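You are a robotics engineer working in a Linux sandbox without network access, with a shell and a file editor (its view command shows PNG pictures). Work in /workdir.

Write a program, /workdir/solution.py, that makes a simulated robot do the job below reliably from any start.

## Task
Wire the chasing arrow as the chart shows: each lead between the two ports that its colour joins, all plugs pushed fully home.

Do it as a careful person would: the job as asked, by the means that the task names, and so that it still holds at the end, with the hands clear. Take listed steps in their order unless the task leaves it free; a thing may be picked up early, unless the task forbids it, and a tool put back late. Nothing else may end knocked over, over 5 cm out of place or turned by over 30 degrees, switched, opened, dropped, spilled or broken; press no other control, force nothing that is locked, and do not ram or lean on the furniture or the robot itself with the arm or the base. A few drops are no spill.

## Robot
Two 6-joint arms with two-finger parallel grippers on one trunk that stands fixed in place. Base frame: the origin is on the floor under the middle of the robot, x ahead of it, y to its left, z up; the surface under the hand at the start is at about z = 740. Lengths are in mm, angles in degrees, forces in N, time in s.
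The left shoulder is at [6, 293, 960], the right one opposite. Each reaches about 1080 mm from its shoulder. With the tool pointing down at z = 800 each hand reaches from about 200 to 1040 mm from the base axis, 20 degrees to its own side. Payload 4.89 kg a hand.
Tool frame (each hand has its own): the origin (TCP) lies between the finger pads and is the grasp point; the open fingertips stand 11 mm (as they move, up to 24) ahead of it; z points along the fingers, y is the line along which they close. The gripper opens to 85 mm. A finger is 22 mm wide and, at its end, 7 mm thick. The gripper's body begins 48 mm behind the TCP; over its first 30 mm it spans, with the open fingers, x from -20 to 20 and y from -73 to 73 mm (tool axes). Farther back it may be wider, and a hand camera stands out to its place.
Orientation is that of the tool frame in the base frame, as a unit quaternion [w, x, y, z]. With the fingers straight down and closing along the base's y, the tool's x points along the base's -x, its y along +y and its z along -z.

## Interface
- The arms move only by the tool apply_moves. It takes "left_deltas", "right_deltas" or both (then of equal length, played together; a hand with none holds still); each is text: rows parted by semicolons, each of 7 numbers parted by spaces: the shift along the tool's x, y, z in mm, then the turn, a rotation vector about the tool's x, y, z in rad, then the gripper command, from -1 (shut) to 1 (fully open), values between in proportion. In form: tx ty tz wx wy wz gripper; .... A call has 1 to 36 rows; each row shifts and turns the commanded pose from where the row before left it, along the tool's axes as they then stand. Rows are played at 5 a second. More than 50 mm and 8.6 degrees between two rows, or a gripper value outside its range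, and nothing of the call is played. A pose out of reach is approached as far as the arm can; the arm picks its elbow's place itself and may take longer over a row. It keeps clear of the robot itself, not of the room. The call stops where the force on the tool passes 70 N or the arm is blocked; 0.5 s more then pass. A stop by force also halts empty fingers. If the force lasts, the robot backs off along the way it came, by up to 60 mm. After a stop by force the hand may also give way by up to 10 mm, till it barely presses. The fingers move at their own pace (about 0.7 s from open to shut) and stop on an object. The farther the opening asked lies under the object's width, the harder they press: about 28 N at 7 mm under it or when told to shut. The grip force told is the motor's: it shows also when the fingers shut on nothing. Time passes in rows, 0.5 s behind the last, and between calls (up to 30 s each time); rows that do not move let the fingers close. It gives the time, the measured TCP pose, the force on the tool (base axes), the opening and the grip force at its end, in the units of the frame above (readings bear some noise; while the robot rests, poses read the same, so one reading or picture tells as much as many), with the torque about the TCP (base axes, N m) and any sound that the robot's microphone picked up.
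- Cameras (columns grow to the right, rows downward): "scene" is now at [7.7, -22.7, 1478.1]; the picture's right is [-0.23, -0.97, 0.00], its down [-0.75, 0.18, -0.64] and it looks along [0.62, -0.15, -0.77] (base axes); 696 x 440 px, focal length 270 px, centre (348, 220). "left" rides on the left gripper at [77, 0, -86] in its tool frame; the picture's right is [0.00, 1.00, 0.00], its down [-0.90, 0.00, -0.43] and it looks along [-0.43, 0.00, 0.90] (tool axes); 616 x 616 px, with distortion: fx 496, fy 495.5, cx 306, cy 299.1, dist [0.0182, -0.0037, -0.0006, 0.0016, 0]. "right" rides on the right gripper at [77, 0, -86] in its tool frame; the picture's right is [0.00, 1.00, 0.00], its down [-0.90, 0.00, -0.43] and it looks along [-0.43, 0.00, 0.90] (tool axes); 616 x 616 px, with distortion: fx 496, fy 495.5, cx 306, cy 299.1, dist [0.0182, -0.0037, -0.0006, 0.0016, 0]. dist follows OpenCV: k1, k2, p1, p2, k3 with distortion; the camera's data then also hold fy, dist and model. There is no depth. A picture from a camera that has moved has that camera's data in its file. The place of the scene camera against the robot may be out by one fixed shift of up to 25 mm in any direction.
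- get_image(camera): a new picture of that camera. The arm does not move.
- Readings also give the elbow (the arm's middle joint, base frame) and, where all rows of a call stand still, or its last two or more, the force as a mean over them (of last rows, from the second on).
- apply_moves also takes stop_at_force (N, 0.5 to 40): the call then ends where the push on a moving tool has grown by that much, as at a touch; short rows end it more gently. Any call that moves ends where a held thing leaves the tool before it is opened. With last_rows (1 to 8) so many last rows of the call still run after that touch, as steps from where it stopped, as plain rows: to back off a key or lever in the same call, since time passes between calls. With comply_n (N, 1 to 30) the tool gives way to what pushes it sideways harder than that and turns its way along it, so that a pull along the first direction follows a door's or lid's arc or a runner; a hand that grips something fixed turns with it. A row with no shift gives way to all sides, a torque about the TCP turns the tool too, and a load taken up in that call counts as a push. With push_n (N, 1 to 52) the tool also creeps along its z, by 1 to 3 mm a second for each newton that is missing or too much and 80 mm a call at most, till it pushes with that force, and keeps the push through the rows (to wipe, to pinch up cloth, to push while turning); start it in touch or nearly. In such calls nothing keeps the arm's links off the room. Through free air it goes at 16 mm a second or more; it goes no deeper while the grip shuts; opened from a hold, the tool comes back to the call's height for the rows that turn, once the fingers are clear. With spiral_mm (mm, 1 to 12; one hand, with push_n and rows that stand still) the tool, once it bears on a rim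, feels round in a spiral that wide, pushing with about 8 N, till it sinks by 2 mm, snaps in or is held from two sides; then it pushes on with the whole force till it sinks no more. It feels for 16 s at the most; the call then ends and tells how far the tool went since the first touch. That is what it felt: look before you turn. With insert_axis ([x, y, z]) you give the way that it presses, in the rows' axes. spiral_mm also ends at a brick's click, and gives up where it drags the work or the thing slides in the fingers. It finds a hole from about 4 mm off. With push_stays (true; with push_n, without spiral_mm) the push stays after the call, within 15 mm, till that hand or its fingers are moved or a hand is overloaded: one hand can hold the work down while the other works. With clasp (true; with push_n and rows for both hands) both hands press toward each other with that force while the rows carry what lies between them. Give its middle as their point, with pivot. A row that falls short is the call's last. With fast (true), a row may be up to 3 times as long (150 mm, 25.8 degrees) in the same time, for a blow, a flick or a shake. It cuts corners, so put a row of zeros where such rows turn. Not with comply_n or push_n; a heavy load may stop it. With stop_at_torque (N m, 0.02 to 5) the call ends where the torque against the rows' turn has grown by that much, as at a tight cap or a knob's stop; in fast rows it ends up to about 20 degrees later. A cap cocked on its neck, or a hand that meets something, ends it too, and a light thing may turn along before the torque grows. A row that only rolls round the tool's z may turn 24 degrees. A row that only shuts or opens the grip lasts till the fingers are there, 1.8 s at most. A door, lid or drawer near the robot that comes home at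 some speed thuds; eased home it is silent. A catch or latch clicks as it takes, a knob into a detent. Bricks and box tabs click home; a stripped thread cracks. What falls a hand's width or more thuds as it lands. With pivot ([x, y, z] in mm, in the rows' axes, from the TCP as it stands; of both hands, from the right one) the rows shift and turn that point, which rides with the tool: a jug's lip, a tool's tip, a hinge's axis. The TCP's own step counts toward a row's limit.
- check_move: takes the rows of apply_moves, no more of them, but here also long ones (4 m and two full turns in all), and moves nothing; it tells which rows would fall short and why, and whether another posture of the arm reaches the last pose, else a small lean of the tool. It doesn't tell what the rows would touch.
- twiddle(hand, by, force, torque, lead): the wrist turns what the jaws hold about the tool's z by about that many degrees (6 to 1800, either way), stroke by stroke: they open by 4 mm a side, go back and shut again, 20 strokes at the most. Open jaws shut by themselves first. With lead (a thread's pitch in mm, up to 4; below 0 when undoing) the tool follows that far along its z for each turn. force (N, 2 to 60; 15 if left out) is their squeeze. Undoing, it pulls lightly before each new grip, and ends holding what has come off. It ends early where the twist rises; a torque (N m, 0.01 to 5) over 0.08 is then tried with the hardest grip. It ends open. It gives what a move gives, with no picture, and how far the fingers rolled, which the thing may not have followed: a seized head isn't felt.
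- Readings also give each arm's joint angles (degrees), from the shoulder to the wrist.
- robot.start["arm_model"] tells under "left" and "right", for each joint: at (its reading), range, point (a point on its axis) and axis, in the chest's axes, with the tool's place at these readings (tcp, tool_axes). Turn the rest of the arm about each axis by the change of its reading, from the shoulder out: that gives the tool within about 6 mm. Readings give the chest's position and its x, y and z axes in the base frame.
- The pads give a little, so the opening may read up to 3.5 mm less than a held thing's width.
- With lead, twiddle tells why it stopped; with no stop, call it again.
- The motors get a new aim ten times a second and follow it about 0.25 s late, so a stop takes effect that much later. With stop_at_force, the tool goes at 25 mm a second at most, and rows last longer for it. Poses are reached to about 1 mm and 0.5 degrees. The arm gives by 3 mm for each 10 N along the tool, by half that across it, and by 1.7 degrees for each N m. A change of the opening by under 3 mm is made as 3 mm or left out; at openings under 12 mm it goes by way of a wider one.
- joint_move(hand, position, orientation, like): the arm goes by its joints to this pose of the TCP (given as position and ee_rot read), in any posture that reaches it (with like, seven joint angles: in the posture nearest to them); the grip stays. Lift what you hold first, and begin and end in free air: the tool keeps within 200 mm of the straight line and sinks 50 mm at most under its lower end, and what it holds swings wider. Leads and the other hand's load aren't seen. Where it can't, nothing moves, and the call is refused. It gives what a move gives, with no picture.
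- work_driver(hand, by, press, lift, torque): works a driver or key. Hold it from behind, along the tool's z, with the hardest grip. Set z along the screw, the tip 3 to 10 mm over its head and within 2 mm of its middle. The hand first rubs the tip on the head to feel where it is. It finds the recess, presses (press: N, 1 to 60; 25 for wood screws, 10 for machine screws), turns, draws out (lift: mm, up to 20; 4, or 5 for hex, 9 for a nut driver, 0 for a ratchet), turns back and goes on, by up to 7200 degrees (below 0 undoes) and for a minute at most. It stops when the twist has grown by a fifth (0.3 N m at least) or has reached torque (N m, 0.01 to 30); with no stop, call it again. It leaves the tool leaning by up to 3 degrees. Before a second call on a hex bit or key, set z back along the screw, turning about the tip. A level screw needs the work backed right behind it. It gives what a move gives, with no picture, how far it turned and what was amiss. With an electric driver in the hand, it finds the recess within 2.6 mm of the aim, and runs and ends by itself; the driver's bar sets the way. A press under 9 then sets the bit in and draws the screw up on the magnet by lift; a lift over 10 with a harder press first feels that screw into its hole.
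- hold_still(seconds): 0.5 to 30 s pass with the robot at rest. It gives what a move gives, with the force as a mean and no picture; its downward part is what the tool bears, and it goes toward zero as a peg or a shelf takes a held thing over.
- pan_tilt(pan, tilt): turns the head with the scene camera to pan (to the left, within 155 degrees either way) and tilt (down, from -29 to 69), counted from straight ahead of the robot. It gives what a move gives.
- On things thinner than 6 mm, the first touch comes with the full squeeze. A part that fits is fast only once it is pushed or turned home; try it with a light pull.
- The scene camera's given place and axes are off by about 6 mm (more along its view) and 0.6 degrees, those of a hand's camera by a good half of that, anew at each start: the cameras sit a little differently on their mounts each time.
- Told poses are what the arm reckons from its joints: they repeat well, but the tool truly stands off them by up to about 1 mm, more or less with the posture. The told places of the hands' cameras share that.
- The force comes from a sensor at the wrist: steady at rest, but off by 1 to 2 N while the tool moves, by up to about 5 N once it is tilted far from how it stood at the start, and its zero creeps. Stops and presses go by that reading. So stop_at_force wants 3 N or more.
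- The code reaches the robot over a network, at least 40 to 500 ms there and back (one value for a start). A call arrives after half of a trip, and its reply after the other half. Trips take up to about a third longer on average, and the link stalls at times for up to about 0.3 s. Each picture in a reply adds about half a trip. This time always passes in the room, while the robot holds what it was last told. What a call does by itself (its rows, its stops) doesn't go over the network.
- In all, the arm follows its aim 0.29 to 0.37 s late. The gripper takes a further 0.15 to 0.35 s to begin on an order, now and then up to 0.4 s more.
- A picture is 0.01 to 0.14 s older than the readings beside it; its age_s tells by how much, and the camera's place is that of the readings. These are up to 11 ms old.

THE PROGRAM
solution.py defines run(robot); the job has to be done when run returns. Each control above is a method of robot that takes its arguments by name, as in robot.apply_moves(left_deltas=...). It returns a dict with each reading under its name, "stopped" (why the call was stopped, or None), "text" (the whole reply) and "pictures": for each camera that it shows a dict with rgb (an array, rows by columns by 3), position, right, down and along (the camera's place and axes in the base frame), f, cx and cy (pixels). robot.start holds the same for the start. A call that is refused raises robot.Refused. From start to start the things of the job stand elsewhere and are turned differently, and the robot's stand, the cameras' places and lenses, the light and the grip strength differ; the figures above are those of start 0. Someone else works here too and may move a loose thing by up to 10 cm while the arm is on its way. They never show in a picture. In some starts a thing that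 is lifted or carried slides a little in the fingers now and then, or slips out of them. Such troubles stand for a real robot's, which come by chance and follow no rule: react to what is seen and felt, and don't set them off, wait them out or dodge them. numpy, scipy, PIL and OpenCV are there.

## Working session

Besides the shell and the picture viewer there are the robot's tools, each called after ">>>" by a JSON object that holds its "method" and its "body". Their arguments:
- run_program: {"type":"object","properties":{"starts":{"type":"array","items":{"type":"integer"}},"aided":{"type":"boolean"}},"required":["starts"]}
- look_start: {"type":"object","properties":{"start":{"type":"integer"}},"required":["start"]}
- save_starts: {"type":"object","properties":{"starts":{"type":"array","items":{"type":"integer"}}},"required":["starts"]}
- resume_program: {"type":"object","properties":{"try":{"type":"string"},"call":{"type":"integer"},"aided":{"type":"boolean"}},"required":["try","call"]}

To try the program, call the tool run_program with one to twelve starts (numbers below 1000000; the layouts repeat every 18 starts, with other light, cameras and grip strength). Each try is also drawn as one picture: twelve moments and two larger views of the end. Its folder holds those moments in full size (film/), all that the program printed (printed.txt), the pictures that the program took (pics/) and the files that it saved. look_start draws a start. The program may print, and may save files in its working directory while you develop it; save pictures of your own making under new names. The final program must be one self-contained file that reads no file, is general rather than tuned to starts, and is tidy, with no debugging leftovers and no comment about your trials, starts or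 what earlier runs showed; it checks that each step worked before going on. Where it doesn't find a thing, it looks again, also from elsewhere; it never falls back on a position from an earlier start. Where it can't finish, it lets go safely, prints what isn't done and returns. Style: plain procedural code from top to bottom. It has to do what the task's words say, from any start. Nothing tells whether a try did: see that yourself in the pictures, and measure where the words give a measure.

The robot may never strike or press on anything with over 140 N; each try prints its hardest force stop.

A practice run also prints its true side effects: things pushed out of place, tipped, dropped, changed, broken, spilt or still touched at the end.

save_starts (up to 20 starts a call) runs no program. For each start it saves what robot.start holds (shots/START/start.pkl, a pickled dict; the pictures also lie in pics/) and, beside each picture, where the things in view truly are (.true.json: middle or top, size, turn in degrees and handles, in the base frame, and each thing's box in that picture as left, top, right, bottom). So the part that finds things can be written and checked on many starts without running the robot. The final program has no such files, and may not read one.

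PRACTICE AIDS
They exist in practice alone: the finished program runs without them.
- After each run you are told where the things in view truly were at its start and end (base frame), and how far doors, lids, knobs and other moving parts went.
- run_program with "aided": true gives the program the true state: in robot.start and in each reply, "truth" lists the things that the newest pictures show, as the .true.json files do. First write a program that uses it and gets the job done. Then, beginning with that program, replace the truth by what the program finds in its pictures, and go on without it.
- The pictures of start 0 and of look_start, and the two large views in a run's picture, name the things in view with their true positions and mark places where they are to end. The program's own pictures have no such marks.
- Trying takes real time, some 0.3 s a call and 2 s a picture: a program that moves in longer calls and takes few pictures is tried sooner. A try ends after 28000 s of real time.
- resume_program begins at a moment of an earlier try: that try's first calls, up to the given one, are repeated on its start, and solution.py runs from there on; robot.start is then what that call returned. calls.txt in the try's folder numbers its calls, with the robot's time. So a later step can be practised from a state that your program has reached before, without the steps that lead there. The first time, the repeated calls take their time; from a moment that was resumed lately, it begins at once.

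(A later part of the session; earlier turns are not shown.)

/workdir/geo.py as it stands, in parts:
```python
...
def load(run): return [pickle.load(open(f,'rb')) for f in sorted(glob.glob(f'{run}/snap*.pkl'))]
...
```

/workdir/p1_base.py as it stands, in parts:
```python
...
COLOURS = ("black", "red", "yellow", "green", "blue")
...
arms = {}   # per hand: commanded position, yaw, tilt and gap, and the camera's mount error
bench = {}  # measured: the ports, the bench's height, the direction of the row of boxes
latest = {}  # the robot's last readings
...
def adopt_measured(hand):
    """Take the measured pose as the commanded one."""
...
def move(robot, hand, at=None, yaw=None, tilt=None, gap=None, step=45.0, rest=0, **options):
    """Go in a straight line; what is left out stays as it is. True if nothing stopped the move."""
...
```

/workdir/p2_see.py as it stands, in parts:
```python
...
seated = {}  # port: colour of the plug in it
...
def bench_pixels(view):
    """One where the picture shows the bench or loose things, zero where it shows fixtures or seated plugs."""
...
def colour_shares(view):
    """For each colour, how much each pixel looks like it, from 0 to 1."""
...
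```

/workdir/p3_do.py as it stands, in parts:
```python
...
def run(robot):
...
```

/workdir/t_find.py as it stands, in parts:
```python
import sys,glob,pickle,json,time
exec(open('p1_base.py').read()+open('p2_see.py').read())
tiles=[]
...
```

```bash
cd /workdir && for r in 005 006; do echo == $r; grep -E "^go|snap\b" runs/${r}_start0/printed.txt | cut -c1-150 | head -34; done; cat > show.py <<'EOF'
import sys,pickle,glob
exec(open('p1_base.py').read()+open('p2_see.py').read()+open('p3_do.py').read())
def loadv(run,i):
    d=pickle.load(open(glob.glob(f'runs/{run}/v_{i:03d}.pkl')[0],'rb')); bench.update(d['bench']); arms.update(d['arms']); seated.clear(); seated.update(d['seated']); return d
def maskim(vw):
    sh=colour_shares(vw); im=np.zeros((616,616,3))
    for c,k in zip(COLOURS,[(255,255,255),(0,0,255),(0,255,255),(0,255,0),(255,0,0)]): im+=(sh[c]*(0.4+0.6*bench_pixels(vw)))[...,None]*k
    return im.clip(0,255).astype(np.uint8)
if __name__=='__main__':
    tiles=[]
    for a in sys.argv[1:]:
        if 'start' in a: run=a; continue
        d=loadv(run,int(a.rstrip('m'))); vw=d['view']
        im=maskim(vw) if a.endswith('m') else (255*(vw['rgb'][:,:,::-1]/255.)**0.75).astype(np.uint8)
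        im=np.ascontiguousarray(cv2.resize(im[::-1,::-1],(440,440),interpolation=cv2.INTER_AREA)); cv2.putText(im,run.split('_')[1][5:]+':'+a,(5,20),0,.6,(255,0,255),2); tiles.append(im)
    n=min(4,len(tiles))
    while len(tiles)%n: tiles.append(tiles[0]*0)
    cv2.imwrite('v/a.png',np.vstack([np.hstack(tiles[i:i+n]) for i in range(0,len(tiles),n)]))
EOF
python3 show.py 015_start0 2 5 8 9 10 28 65 65m 015_start3 11 14 53 56
```

```text
== 005
go left [ 723.8 -122.3  785. ] -> [723.6, -121.8, 785.0] [-0.4, -0.2, 1.6] 12.2 None [] t 27.5 real 1.6
snap 0 real 1.4
go left [ 730.8 -122.3  785. ] -> [731.1, -122.4, 785.0] [0.2, 0.2, 1.1] 12.2 None [] t 29.6 real 1.9
go left [ 731.8 -122.3  785. ] -> [731.3, -122.4, 785.0] [-0.4, 0.5, 1.6] 12.2 None [] t 31.3 real 1.3
go left [ 732.8 -122.3  785. ] -> [732.8, -122.1, 785.0] [-2.9, -0.1, 1.2] 12.2 None [] t 32.9 real 1.6
go left [ 733.8 -122.3  785. ] -> [732.9, -122.4, 785.1] [-3.3, 0.1, 1.8] 12.2 None [] t 34.5 real 1.8
go left [ 734.8 -122.3  785. ] -> [733.1, -122.3, 785.3] [-9.1, 1.1, 3.0] 12.2 None [] t 36.1 real 1.3
go left [ 735.8 -122.3  785. ] -> [733.0, -122.5, 785.1] [-18.7, 4.0, 5.8] 12.2 None [] t 37.8 real 1.3
go left [ 736.8 -122.3  785. ] -> [733.3, -122.3, 785.3] [-27.3, 5.6, 7.0] 12.2 None [] t 39.4 real 1.5
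go left [ 737.8 -122.3  785. ] -> [737.9, -122.7, 783.2] [-28.3, 3.8, 4.9] 12.2 None [] t 41.0 real 2.0
go left [ 738.8 -122.3  785. ] -> [738.0, -122.8, 783.3] [-28.7, 3.7, 2.3] 12.2 None [] t 42.6 real 1.2
go left [ 739.8 -122.3  785. ] -> [738.9, -122.8, 783.5] [-28.8, 1.3, -1.5] 12.2 None [] t 44.2 real 1.4
go left [ 740.8 -122.3  785. ] -> [740.7, -122.6, 784.7] [-28.5, -0.1, -1.6] 12.2 None [] t 45.8 real 1.6
go left [ 741.8 -122.3  785. ] -> [742.4, -122.6, 785.7] [-28.0, -1.0, -1.0] 12.2 None [] t 47.5 real 2.4
go left [ 742.8 -122.3  785. ] -> [742.6, -122.6, 785.9] [-27.7, -1.1, 1.7] 12.2 None [] t 49.1 real 1.8
go left [ 743.8 -122.3  785. ] -> [743.4, -122.5, 786.3] [-29.1, -1.1, 3.2] 12.2 None [] t 50.7 real 1.6
go left [ 744.8 -122.3  785. ] -> [744.4, -122.6, 786.1] [-30.3, -1.9, 4.7] 12.2 None [] t 52.3 real 1.6
go left [ 745.8 -122.3  785. ] -> [747.1, -123.0, 785.9] [-28.2, -1.9, 5.1] 12.2 None [] t 53.9 real 2.1
go left [ 746.8 -122.3  785. ] -> [747.1, -122.9, 786.0] [-28.0, -4.1, 6.9] 12.2 None [] t 55.5 real 1.4
go left [ 747.8 -122.3  785. ] -> [747.0, -123.1, 785.9] [-28.3, -4.5, 8.1] 12.2 None [] t 57.1 real 1.4
go left [ 748.8 -122.3  785. ] -> [747.1, -123.0, 786.0] [-34.8, -5.9, 10.2] 12.2 None [] t 58.8 real 1.5
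go left [ 749.8 -122.3  785. ] -> [747.2, -123.0, 786.0] [-41.0, -5.1, 12.7] 12.2 None [] t 60.4 real 2.0
snap 1 real 1.2
go left [ 747.2 -123.   786. ] -> [747.2, -123.0, 786.0] [-40.7, -5.1, 12.8] 12.2 None [] t 62.5 real 1.8
snap 2 real 1.2
go left [ 747.2 -123.   786. ] -> [747.2, -120.6, 785.1] [-41.1, -1.7, 10.3] 19.8 None [] t 66.6 real 3.0
snap 3 real 1.1
go left [ 737.2 -123.   816. ] -> [746.7, -118.7, 807.7] [-1.3, 0.9, 1.4] 22.4 stopped in row 1 (left hand): the held thing left the tool; the command
snap 4 real 0.9
go left [ 737.2 -123.   826. ] -> [737.2, -123.2, 825.5] [-0.3, 0.3, 1.4] 70.4 None [] t 71.0 real 1.1
snap 5 real 0.9
go left [ 737.2 -133.   826. ] -> [736.7, -133.0, 826.0] [-0.6, -1.0, 2.2] 70.4 None [] t 73.8 real 1.1
snap 6 real 1.1
== 006
go right [ 500 -500 1000] -> [499.4, -500.0, 999.6] [0.2, 0.3, 0.5] 85.1 None [] t 1.3 real 0.6
go left [753.7 -60.  925. ] -> [753.7, -59.5, 924.4] [0.6, 0.0, 0.6] 85.1 None [] t 3.9 real 1.0
snap 0 real 1.0
go left [698.2 -60.  878.4] -> [699.0, -60.5, 879.1] [0.1, 0.5, 2.6] 85.1 None [] t 6.4 real 0.8
snap 1 real 1.0
go left [729.7 -89.6 888.3] -> [729.0, -89.7, 888.0] [-0.9, -0.3, 2.9] 85.1 None [] t 9.3 real 1.1
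snap 2 real 1.0
go left [729.7 -30.4 888.3] -> [730.0, -30.3, 887.8] [0.6, 0.1, 0.7] 85.1 None [] t 13.2 real 1.4
snap 3 real 1.1
go left [607.5 -60.  887.3] -> [607.5, -60.3, 888.4] [-1.0, 0.0, 3.4] 85.1 None [] t 16.0 real 1.0
snap 4 real 0.8
go left [718.9  70.  888.3] -> [718.9, 70.2, 888.9] [-0.2, -1.1, 1.4] 85.1 None [] t 18.6 real 0.9
snap 5 real 0.9
go left [744.2  58.  894.4] -> [744.7, 58.4, 893.6] [-0.3, -0.4, 1.3] 85.1 None [] t 21.2 real 0.8
snap 6 real 0.9
go left [759.6 -90.  826.4] -> [759.0, -90.7, 827.5] [0.0, 0.1, 2.6] 85.1 None [] t 23.9 real 0.9
snap 7 real 1.0
go left [ 687.1 -220.   905.2] -> [687.5, -220.3, 905.3] [0.0, 0.2, 1.7] 85.1 None [] t 26.4 real 0.9
snap 8 real 0.9
go left [620   0 900] -> [620.3, -0.2, 899.1] [0.7, 0.2, 0.7] 85.1 None [] t 29.1 real 1.0
go left [650.5  -1.8 782.9] -> [650.3, -1.1, 782.4] [0.8, -0.5, 0.4] 85.1 None [] t 30.9 real 0.9
snap 9 real 0.9
go left [621.3  -3.3 789.4] -> [622.0, -2.8, 790.2] [0.0, 0.2, 3.0] 85.1 None [] t 33.6 real 0.9
snap 10 real 0.9
go left [625.3  29.3 775.5] -> [624.5, 28.9, 775.5] [1.3, 0.3, -0.7] 85.1 None [] t 37.9 real 1.6
snap 11 real 1.1
go left [ 550  300 1000] -> [549.4, 300.5, 1000.1] [0.5, -0.4, 0.7] 85.1 None [] t 41.9 real 1.5
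go right [ 753.7 -400.   925. ] -> [753.5, -400.4, 924.7] [-0.3, 0.4, 0.2] 85.1 None [] t 44.5 real 1.1
snap 12 real 1.1
go right [ 698.2 -400.   878.4] -> [698.6, -399.8, 878.5] [0.3, -1.1, 1.0] 85.1 None [] t 47.1 real 0.9
snap 13 real 0.9
go right [ 729.7 -429.6  888.3] -> [729.8, -429.8, 888.0] [0.5, -0.4, -0.1] 85.1 None [] t 50.1 real 1.0
snap 14 real 1.0
go right [ 729.7 -370.4  888.3] -> [730.4, -370.7, 889.0] [-0.4, -0.4, 0.1] 85.1 None [] t 53.7 real 1.4
```

View /workdir/v/a.png

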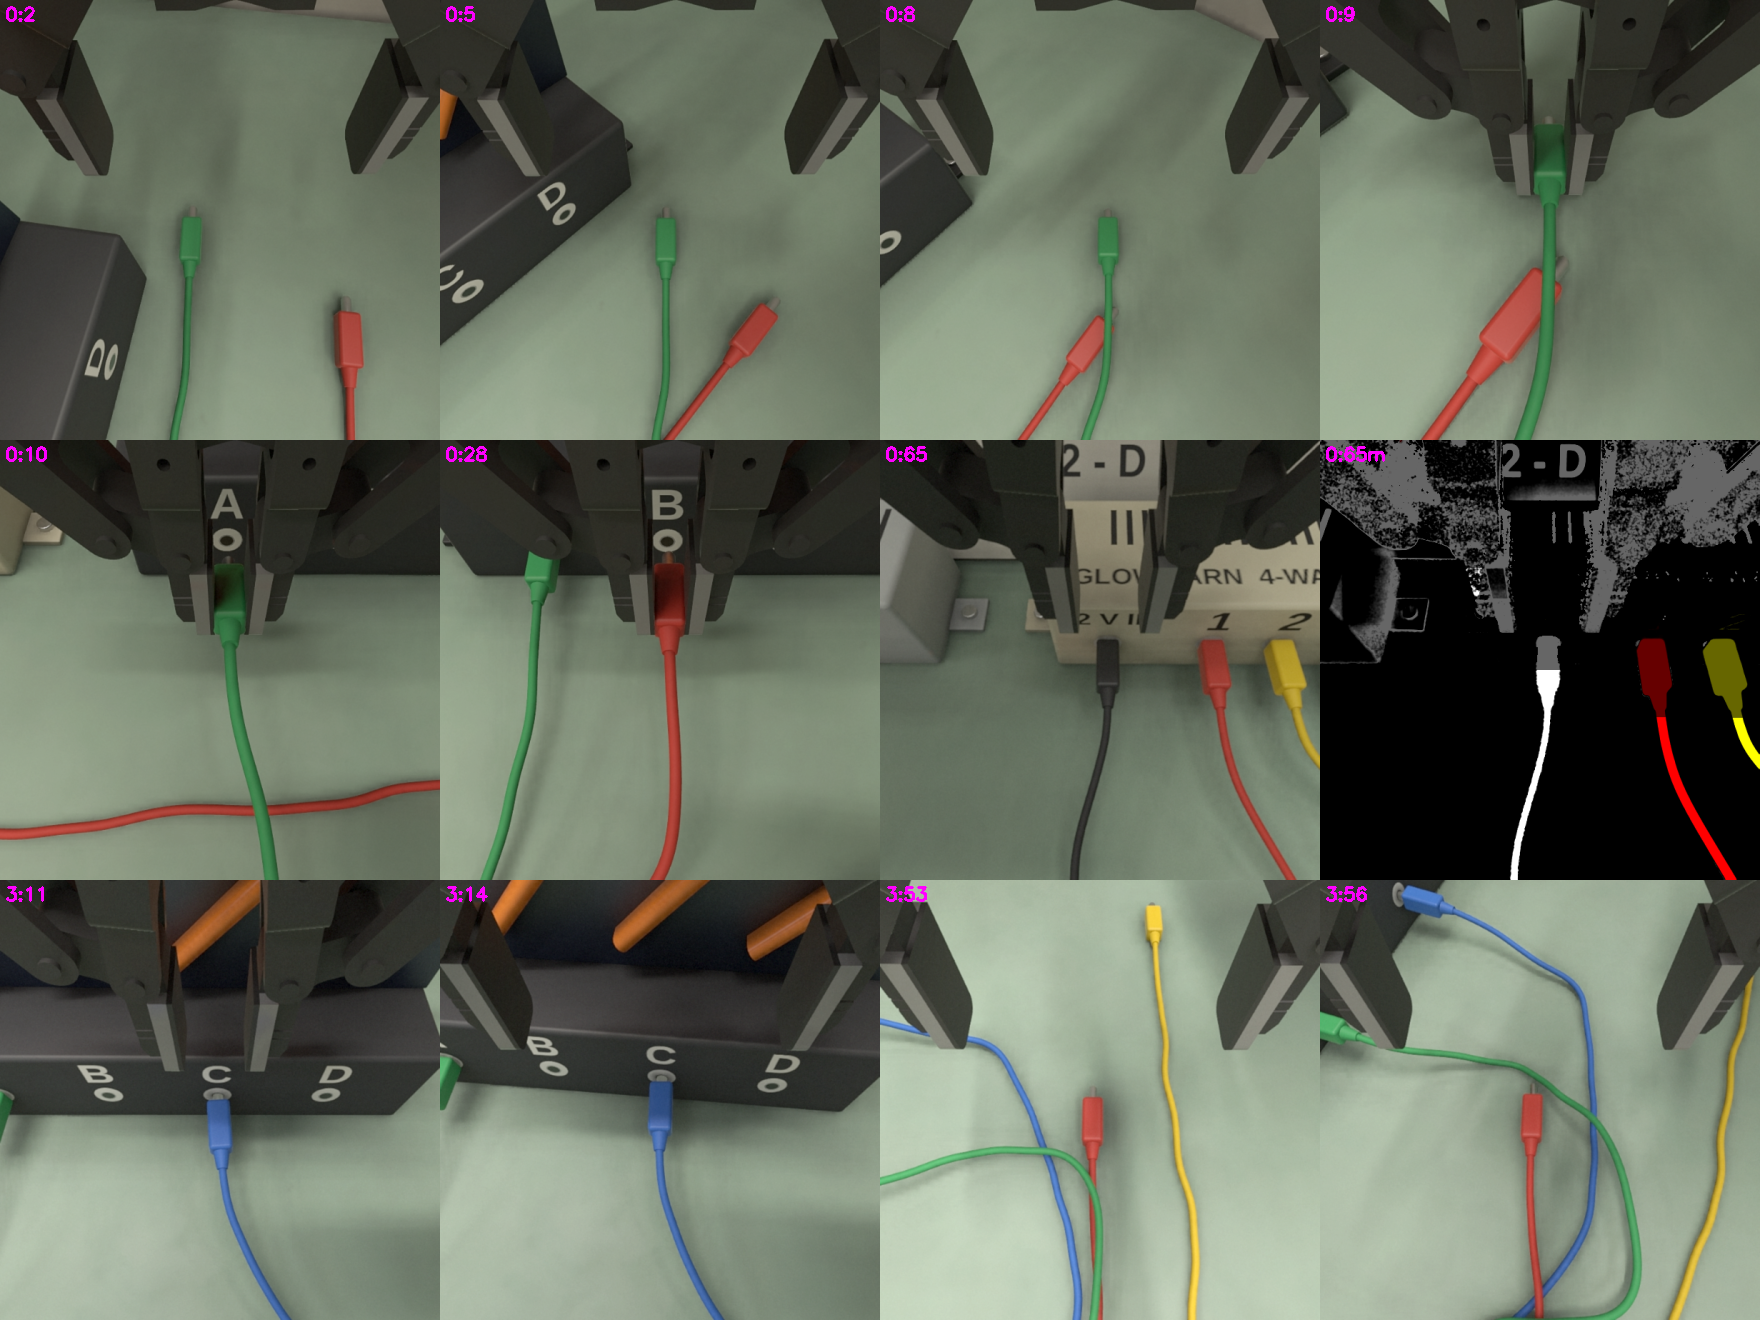

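```bash
cd /workdir && sed -n '110,114p' runs/015_start0/calls.txt | cut -c1-100; cat > x1.py <<'EOF'

def run(robot):
    latest.update(robot.start); hand='right'
    arms[hand]={'yaw':0.,'gap':0.}; adopt_measured(hand)
    print(latest['right_position'])
    seat=np.array([746.4,-304.5,787.2])
    for dy,dz in [(0,0),(1.5,0),(-1.5,0),(2.5,0),(0,1.5),(0,-1.5),(0,2.5),(0,-2.5)]:
        o=np.array([0,dy,dz])
        move(robot,hand,seat+o+[-14,0,0],0,0,0,step=3,rest=1); adopt_measured(hand)
        move(robot,hand,seat+o+[-12,0,0],0,0,0,rest=2)
        s='%s %s: '%(dy,dz); 
        for x in np.arange(-10,4.1,1):
            move(robot,hand,seat+o+[x,0,0],rest=2)
            F=latest['right_force']; s+='%.1f>%.1f:%.0f%s '%(x,latest['right_position'][0]-seat[0],-F[0],'*' if latest.get('heard') else '')
            if F[0]<-22: break
        print(s,(np.array(latest['right_position'])-seat).round(1),F)
        move(robot,hand,seat+o+[-14,0,0],step=2)
EOF
cat p1_base.py x1.py > solution.py
```

```text
110 224.0 s get_image
111 226.0 s apply_moves
112 228.1 s apply_moves
113 233.0 s apply_moves
114 234.8 s apply_moves
```

>>> {"method": "resume_program", "body": {"try": "015_start0", "call": 112, "aided": true}}

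```text
start 0: the program ran to its end; ended at 463 s after 140 calls; force stops 0; side effects: arrow green lead b is still touched; picture: runs/016_start0/film.png
truly, at the start (base frame, mm): yellow lead middle [474.0, -157.0, 742.0]; yellow plug middle [446.0, 97.0, 746.0], turned 7.0 degrees; yellow plug middle [503.0, -412.0, 746.0], turned -174.0 degrees; blue lead middle [567.0, -188.0, 742.0]; blue plug middle [531.0, 66.0, 746.0], turned 9.0 degrees; blue plug middle [604.0, -441.0, 746.0], turned -172.0 degrees; red lead middle [638.0, -259.0, 742.0]; red plug middle [627.0, -3.0, 746.0], turned 3.0 degrees; red plug middle [651.0, -515.0, 746.0], turned -178.0 degrees; green lead middle [711.0, -305.0, 742.0]; green plug middle [677.0, -51.0, 746.0], turned 7.0 degrees; green plug middle [744.0, -559.0, 746.0], turned -172.0 degrees; black lead middle [546.0, 118.0, 742.0]; black plug middle [611.0, 181.0, 746.0], turned -62.0 degrees; black plug middle [653.0, 101.0, 746.0], turned -62.0 degrees
truly, at the end (base frame, mm): yellow lead middle [474.0, -157.0, 742.0]; yellow plug middle [446.0, 97.0, 746.0], turned 7.0 degrees; yellow plug middle [503.0, -412.0, 746.0], turned -174.0 degrees; blue lead middle [567.0, -188.0, 742.0]; blue plug middle [531.0, 66.0, 746.0], turned 9.0 degrees; blue plug middle [604.0, -441.0, 746.0], turned -172.0 degrees; red lead middle [638.0, -259.0, 742.0]; red plug middle [627.0, -3.0, 746.0], turned 3.0 degrees; red plug middle [651.0, -515.0, 746.0], turned -178.0 degrees; green lead middle [580.0, -225.0, 747.0]; green plug middle [666.0, -71.0, 747.0], turned -58.0 degrees; green plug middle [736.0, -305.0, 767.0], turned -90.0 degrees; black lead middle [546.0, 118.0, 742.0]; black plug middle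 [611.0, 181.0, 746.0], turned -62.0 degrees; black plug middle [653.0, 101.0, 746.0], turned -62.0 degrees; wiring chart middle [941.0, 7.0, 873.0], turned -90.0 degrees
[730.2, -305.0, 788.0]
0 0: -10.0>-10.5:0 -9.0>-9.3:0 -8.0>-8.8:2 -7.0>-8.6:3 -6.0>-7.4:3 -5.0>-6.5:4 -4.0>-6.0:5 -3.0>-5.8:8 -2.0>-4.7:8 -1.0>-4.2:10 0.0>-3.7:12 1.0>-3.5:13 2.0>-2.8:15 3.0>0.4:19* 4.0>0.5:26*  [ 0.5  0.4 -0.7] [-26.4, 1.1, 10.8]
1.5 0: -10.0>-10.9:0* -9.0>-9.2:0* -8.0>-8.3:1* -7.0>-7.9:2* -6.0>-7.8:3* -5.0>-7.1:4* -4.0>-5.9:6* -3.0>-5.5:6* -2.0>-4.3:8* -1.0>-3.5:10* 0.0>-3.3:11* 1.0>-3.0:13* 2.0>-2.8:14* 3.0>0.3:9* 4.0>0.7:14*  [ 0.7  0.7 -1. ] [-13.9, -3.8, -1.0]
-1.5 0: -10.0>-9.5:-0* -9.0>-8.3:0* -8.0>-8.2:2* -7.0>-8.0:4* -6.0>-7.0:4* -5.0>-6.5:6* -4.0>-5.6:5* -3.0>-5.5:7* -2.0>-4.3:7* -1.0>-3.7:10* 0.0>-3.3:11* 1.0>-2.8:14* 2.0>0.4:9* 3.0>0.4:10* 4.0>0.6:13*  [ 0.6  0.1 -1. ] [-12.6, 5.3, 0.9]
2.5 0: -10.0>-9.6:-0* -9.0>-8.7:0* -8.0>-7.9:1* -7.0>-7.5:3* -6.0>-7.1:7* -5.0>-7.1:6* -4.0>-5.6:8* -3.0>-5.6:8* -2.0>-4.4:9* -1.0>-3.6:11* 0.0>-3.2:12* 1.0>-2.6:14* 2.0>-2.4:15* 3.0>0.6:11* 4.0>0.8:15*  [ 0.8  0.8 -0.7] [-14.6, -5.3, 0.1]
0 1.5: -10.0>-10.1:0* -9.0>-8.9:0* -8.0>-7.9:0* -7.0>-7.4:3* -6.0>-6.8:3* -5.0>-6.4:5* -4.0>-5.3:7* -3.0>-4.4:6* -2.0>-3.9:8* -1.0>-3.8:9* 0.0>-3.1:12* 1.0>-2.9:13* 2.0>-2.3:15* 3.0>0.4:10* 4.0>0.7:13*  [ 0.7  0.4 -0.5] [-13.0, 1.2, -3.7]
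0 -1.5: -10.0>-10.4:0* -9.0>-9.3:0* -8.0>-8.3:0* -7.0>-7.6:0* -6.0>-7.1:3* -5.0>-6.1:6* -4.0>-5.6:6* -3.0>-5.3:8* -2.0>-4.2:8* -1.0>-3.7:11* 0.0>-3.2:12* 1.0>-2.7:14* 2.0>-2.3:15* 3.0>0.4:12* 4.0>0.4:14*  [ 0.4  0.3 -1.1] [-13.9, 1.0, 1.9]
0 2.5: -10.0>-10.6:1* -9.0>-9.5:1* -8.0>-8.4:1* -7.0>-8.0:3* -6.0>-7.9:7* -5.0>-7.8:11* -4.0>-7.8:10* -3.0>-7.8:13* -2.0>-7.8:17* -1.0>-7.7:20* 0.0>-7.5:24*  [-7.5  0.5  3.3] [-23.9, -1.1, 6.2]
0 -2.5: -10.0>-10.1:0* -9.0>-9.2:-0* -8.0>-8.3:0* -7.0>-7.6:3* -6.0>-6.6:4* -5.0>-6.0:5* -4.0>-5.6:6* -3.0>-4.7:8* -2.0>-3.8:8* -1.0>-3.3:10* 0.0>-3.0:10* 1.0>-2.5:13* 2.0>0.4:9* 3.0>0.5:10* 4.0>0.5:14*  [ 0.5  0.2 -1.6] [-13.7, 1.9, 4.4]
```

```bash
cd /workdir && cat > t_blk.py <<'EOF'
from show import *
tiles=[]
for run,i in [('015_start0',68),('015_start0',69),('015_start0',70),('015_start0',71),('015_start3',86),('015_start3',87),('015_start3',94),('015_start3',95)]:
    vw=loadv(run,i)['view']
    image = cv2.GaussianBlur(vw["rgb"].astype(np.float32), (0, 0), 0.8) + 8
    tint = np.log(image[..., [0, 2]] / image[..., [1]]); tint -= np.median(tint[:330].reshape(-1, 2), axis=0)
    ch=(tint[...,0]*.14+tint[...,1]*.13)/(.14**2+.13**2)
    light=image.mean(2); dk=np.log(np.median(light[:330])/light)
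    c=lambda x:np.dstack([np.clip(x,0,1)*255]*3).astype(np.uint8)
    t=[(255*(vw['rgb'][:,:,::-1]/255.)**0.7).astype(np.uint8),c(ch/1.5),c(dk/1.5),maskim(vw)]
    tiles.append(np.vstack([x[200:470,200:410][::-1,::-1] for x in t]))
cv2.imwrite('v/a.png',np.hstack(tiles))
EOF
python3 t_blk.py
```

```text
(no output)
```

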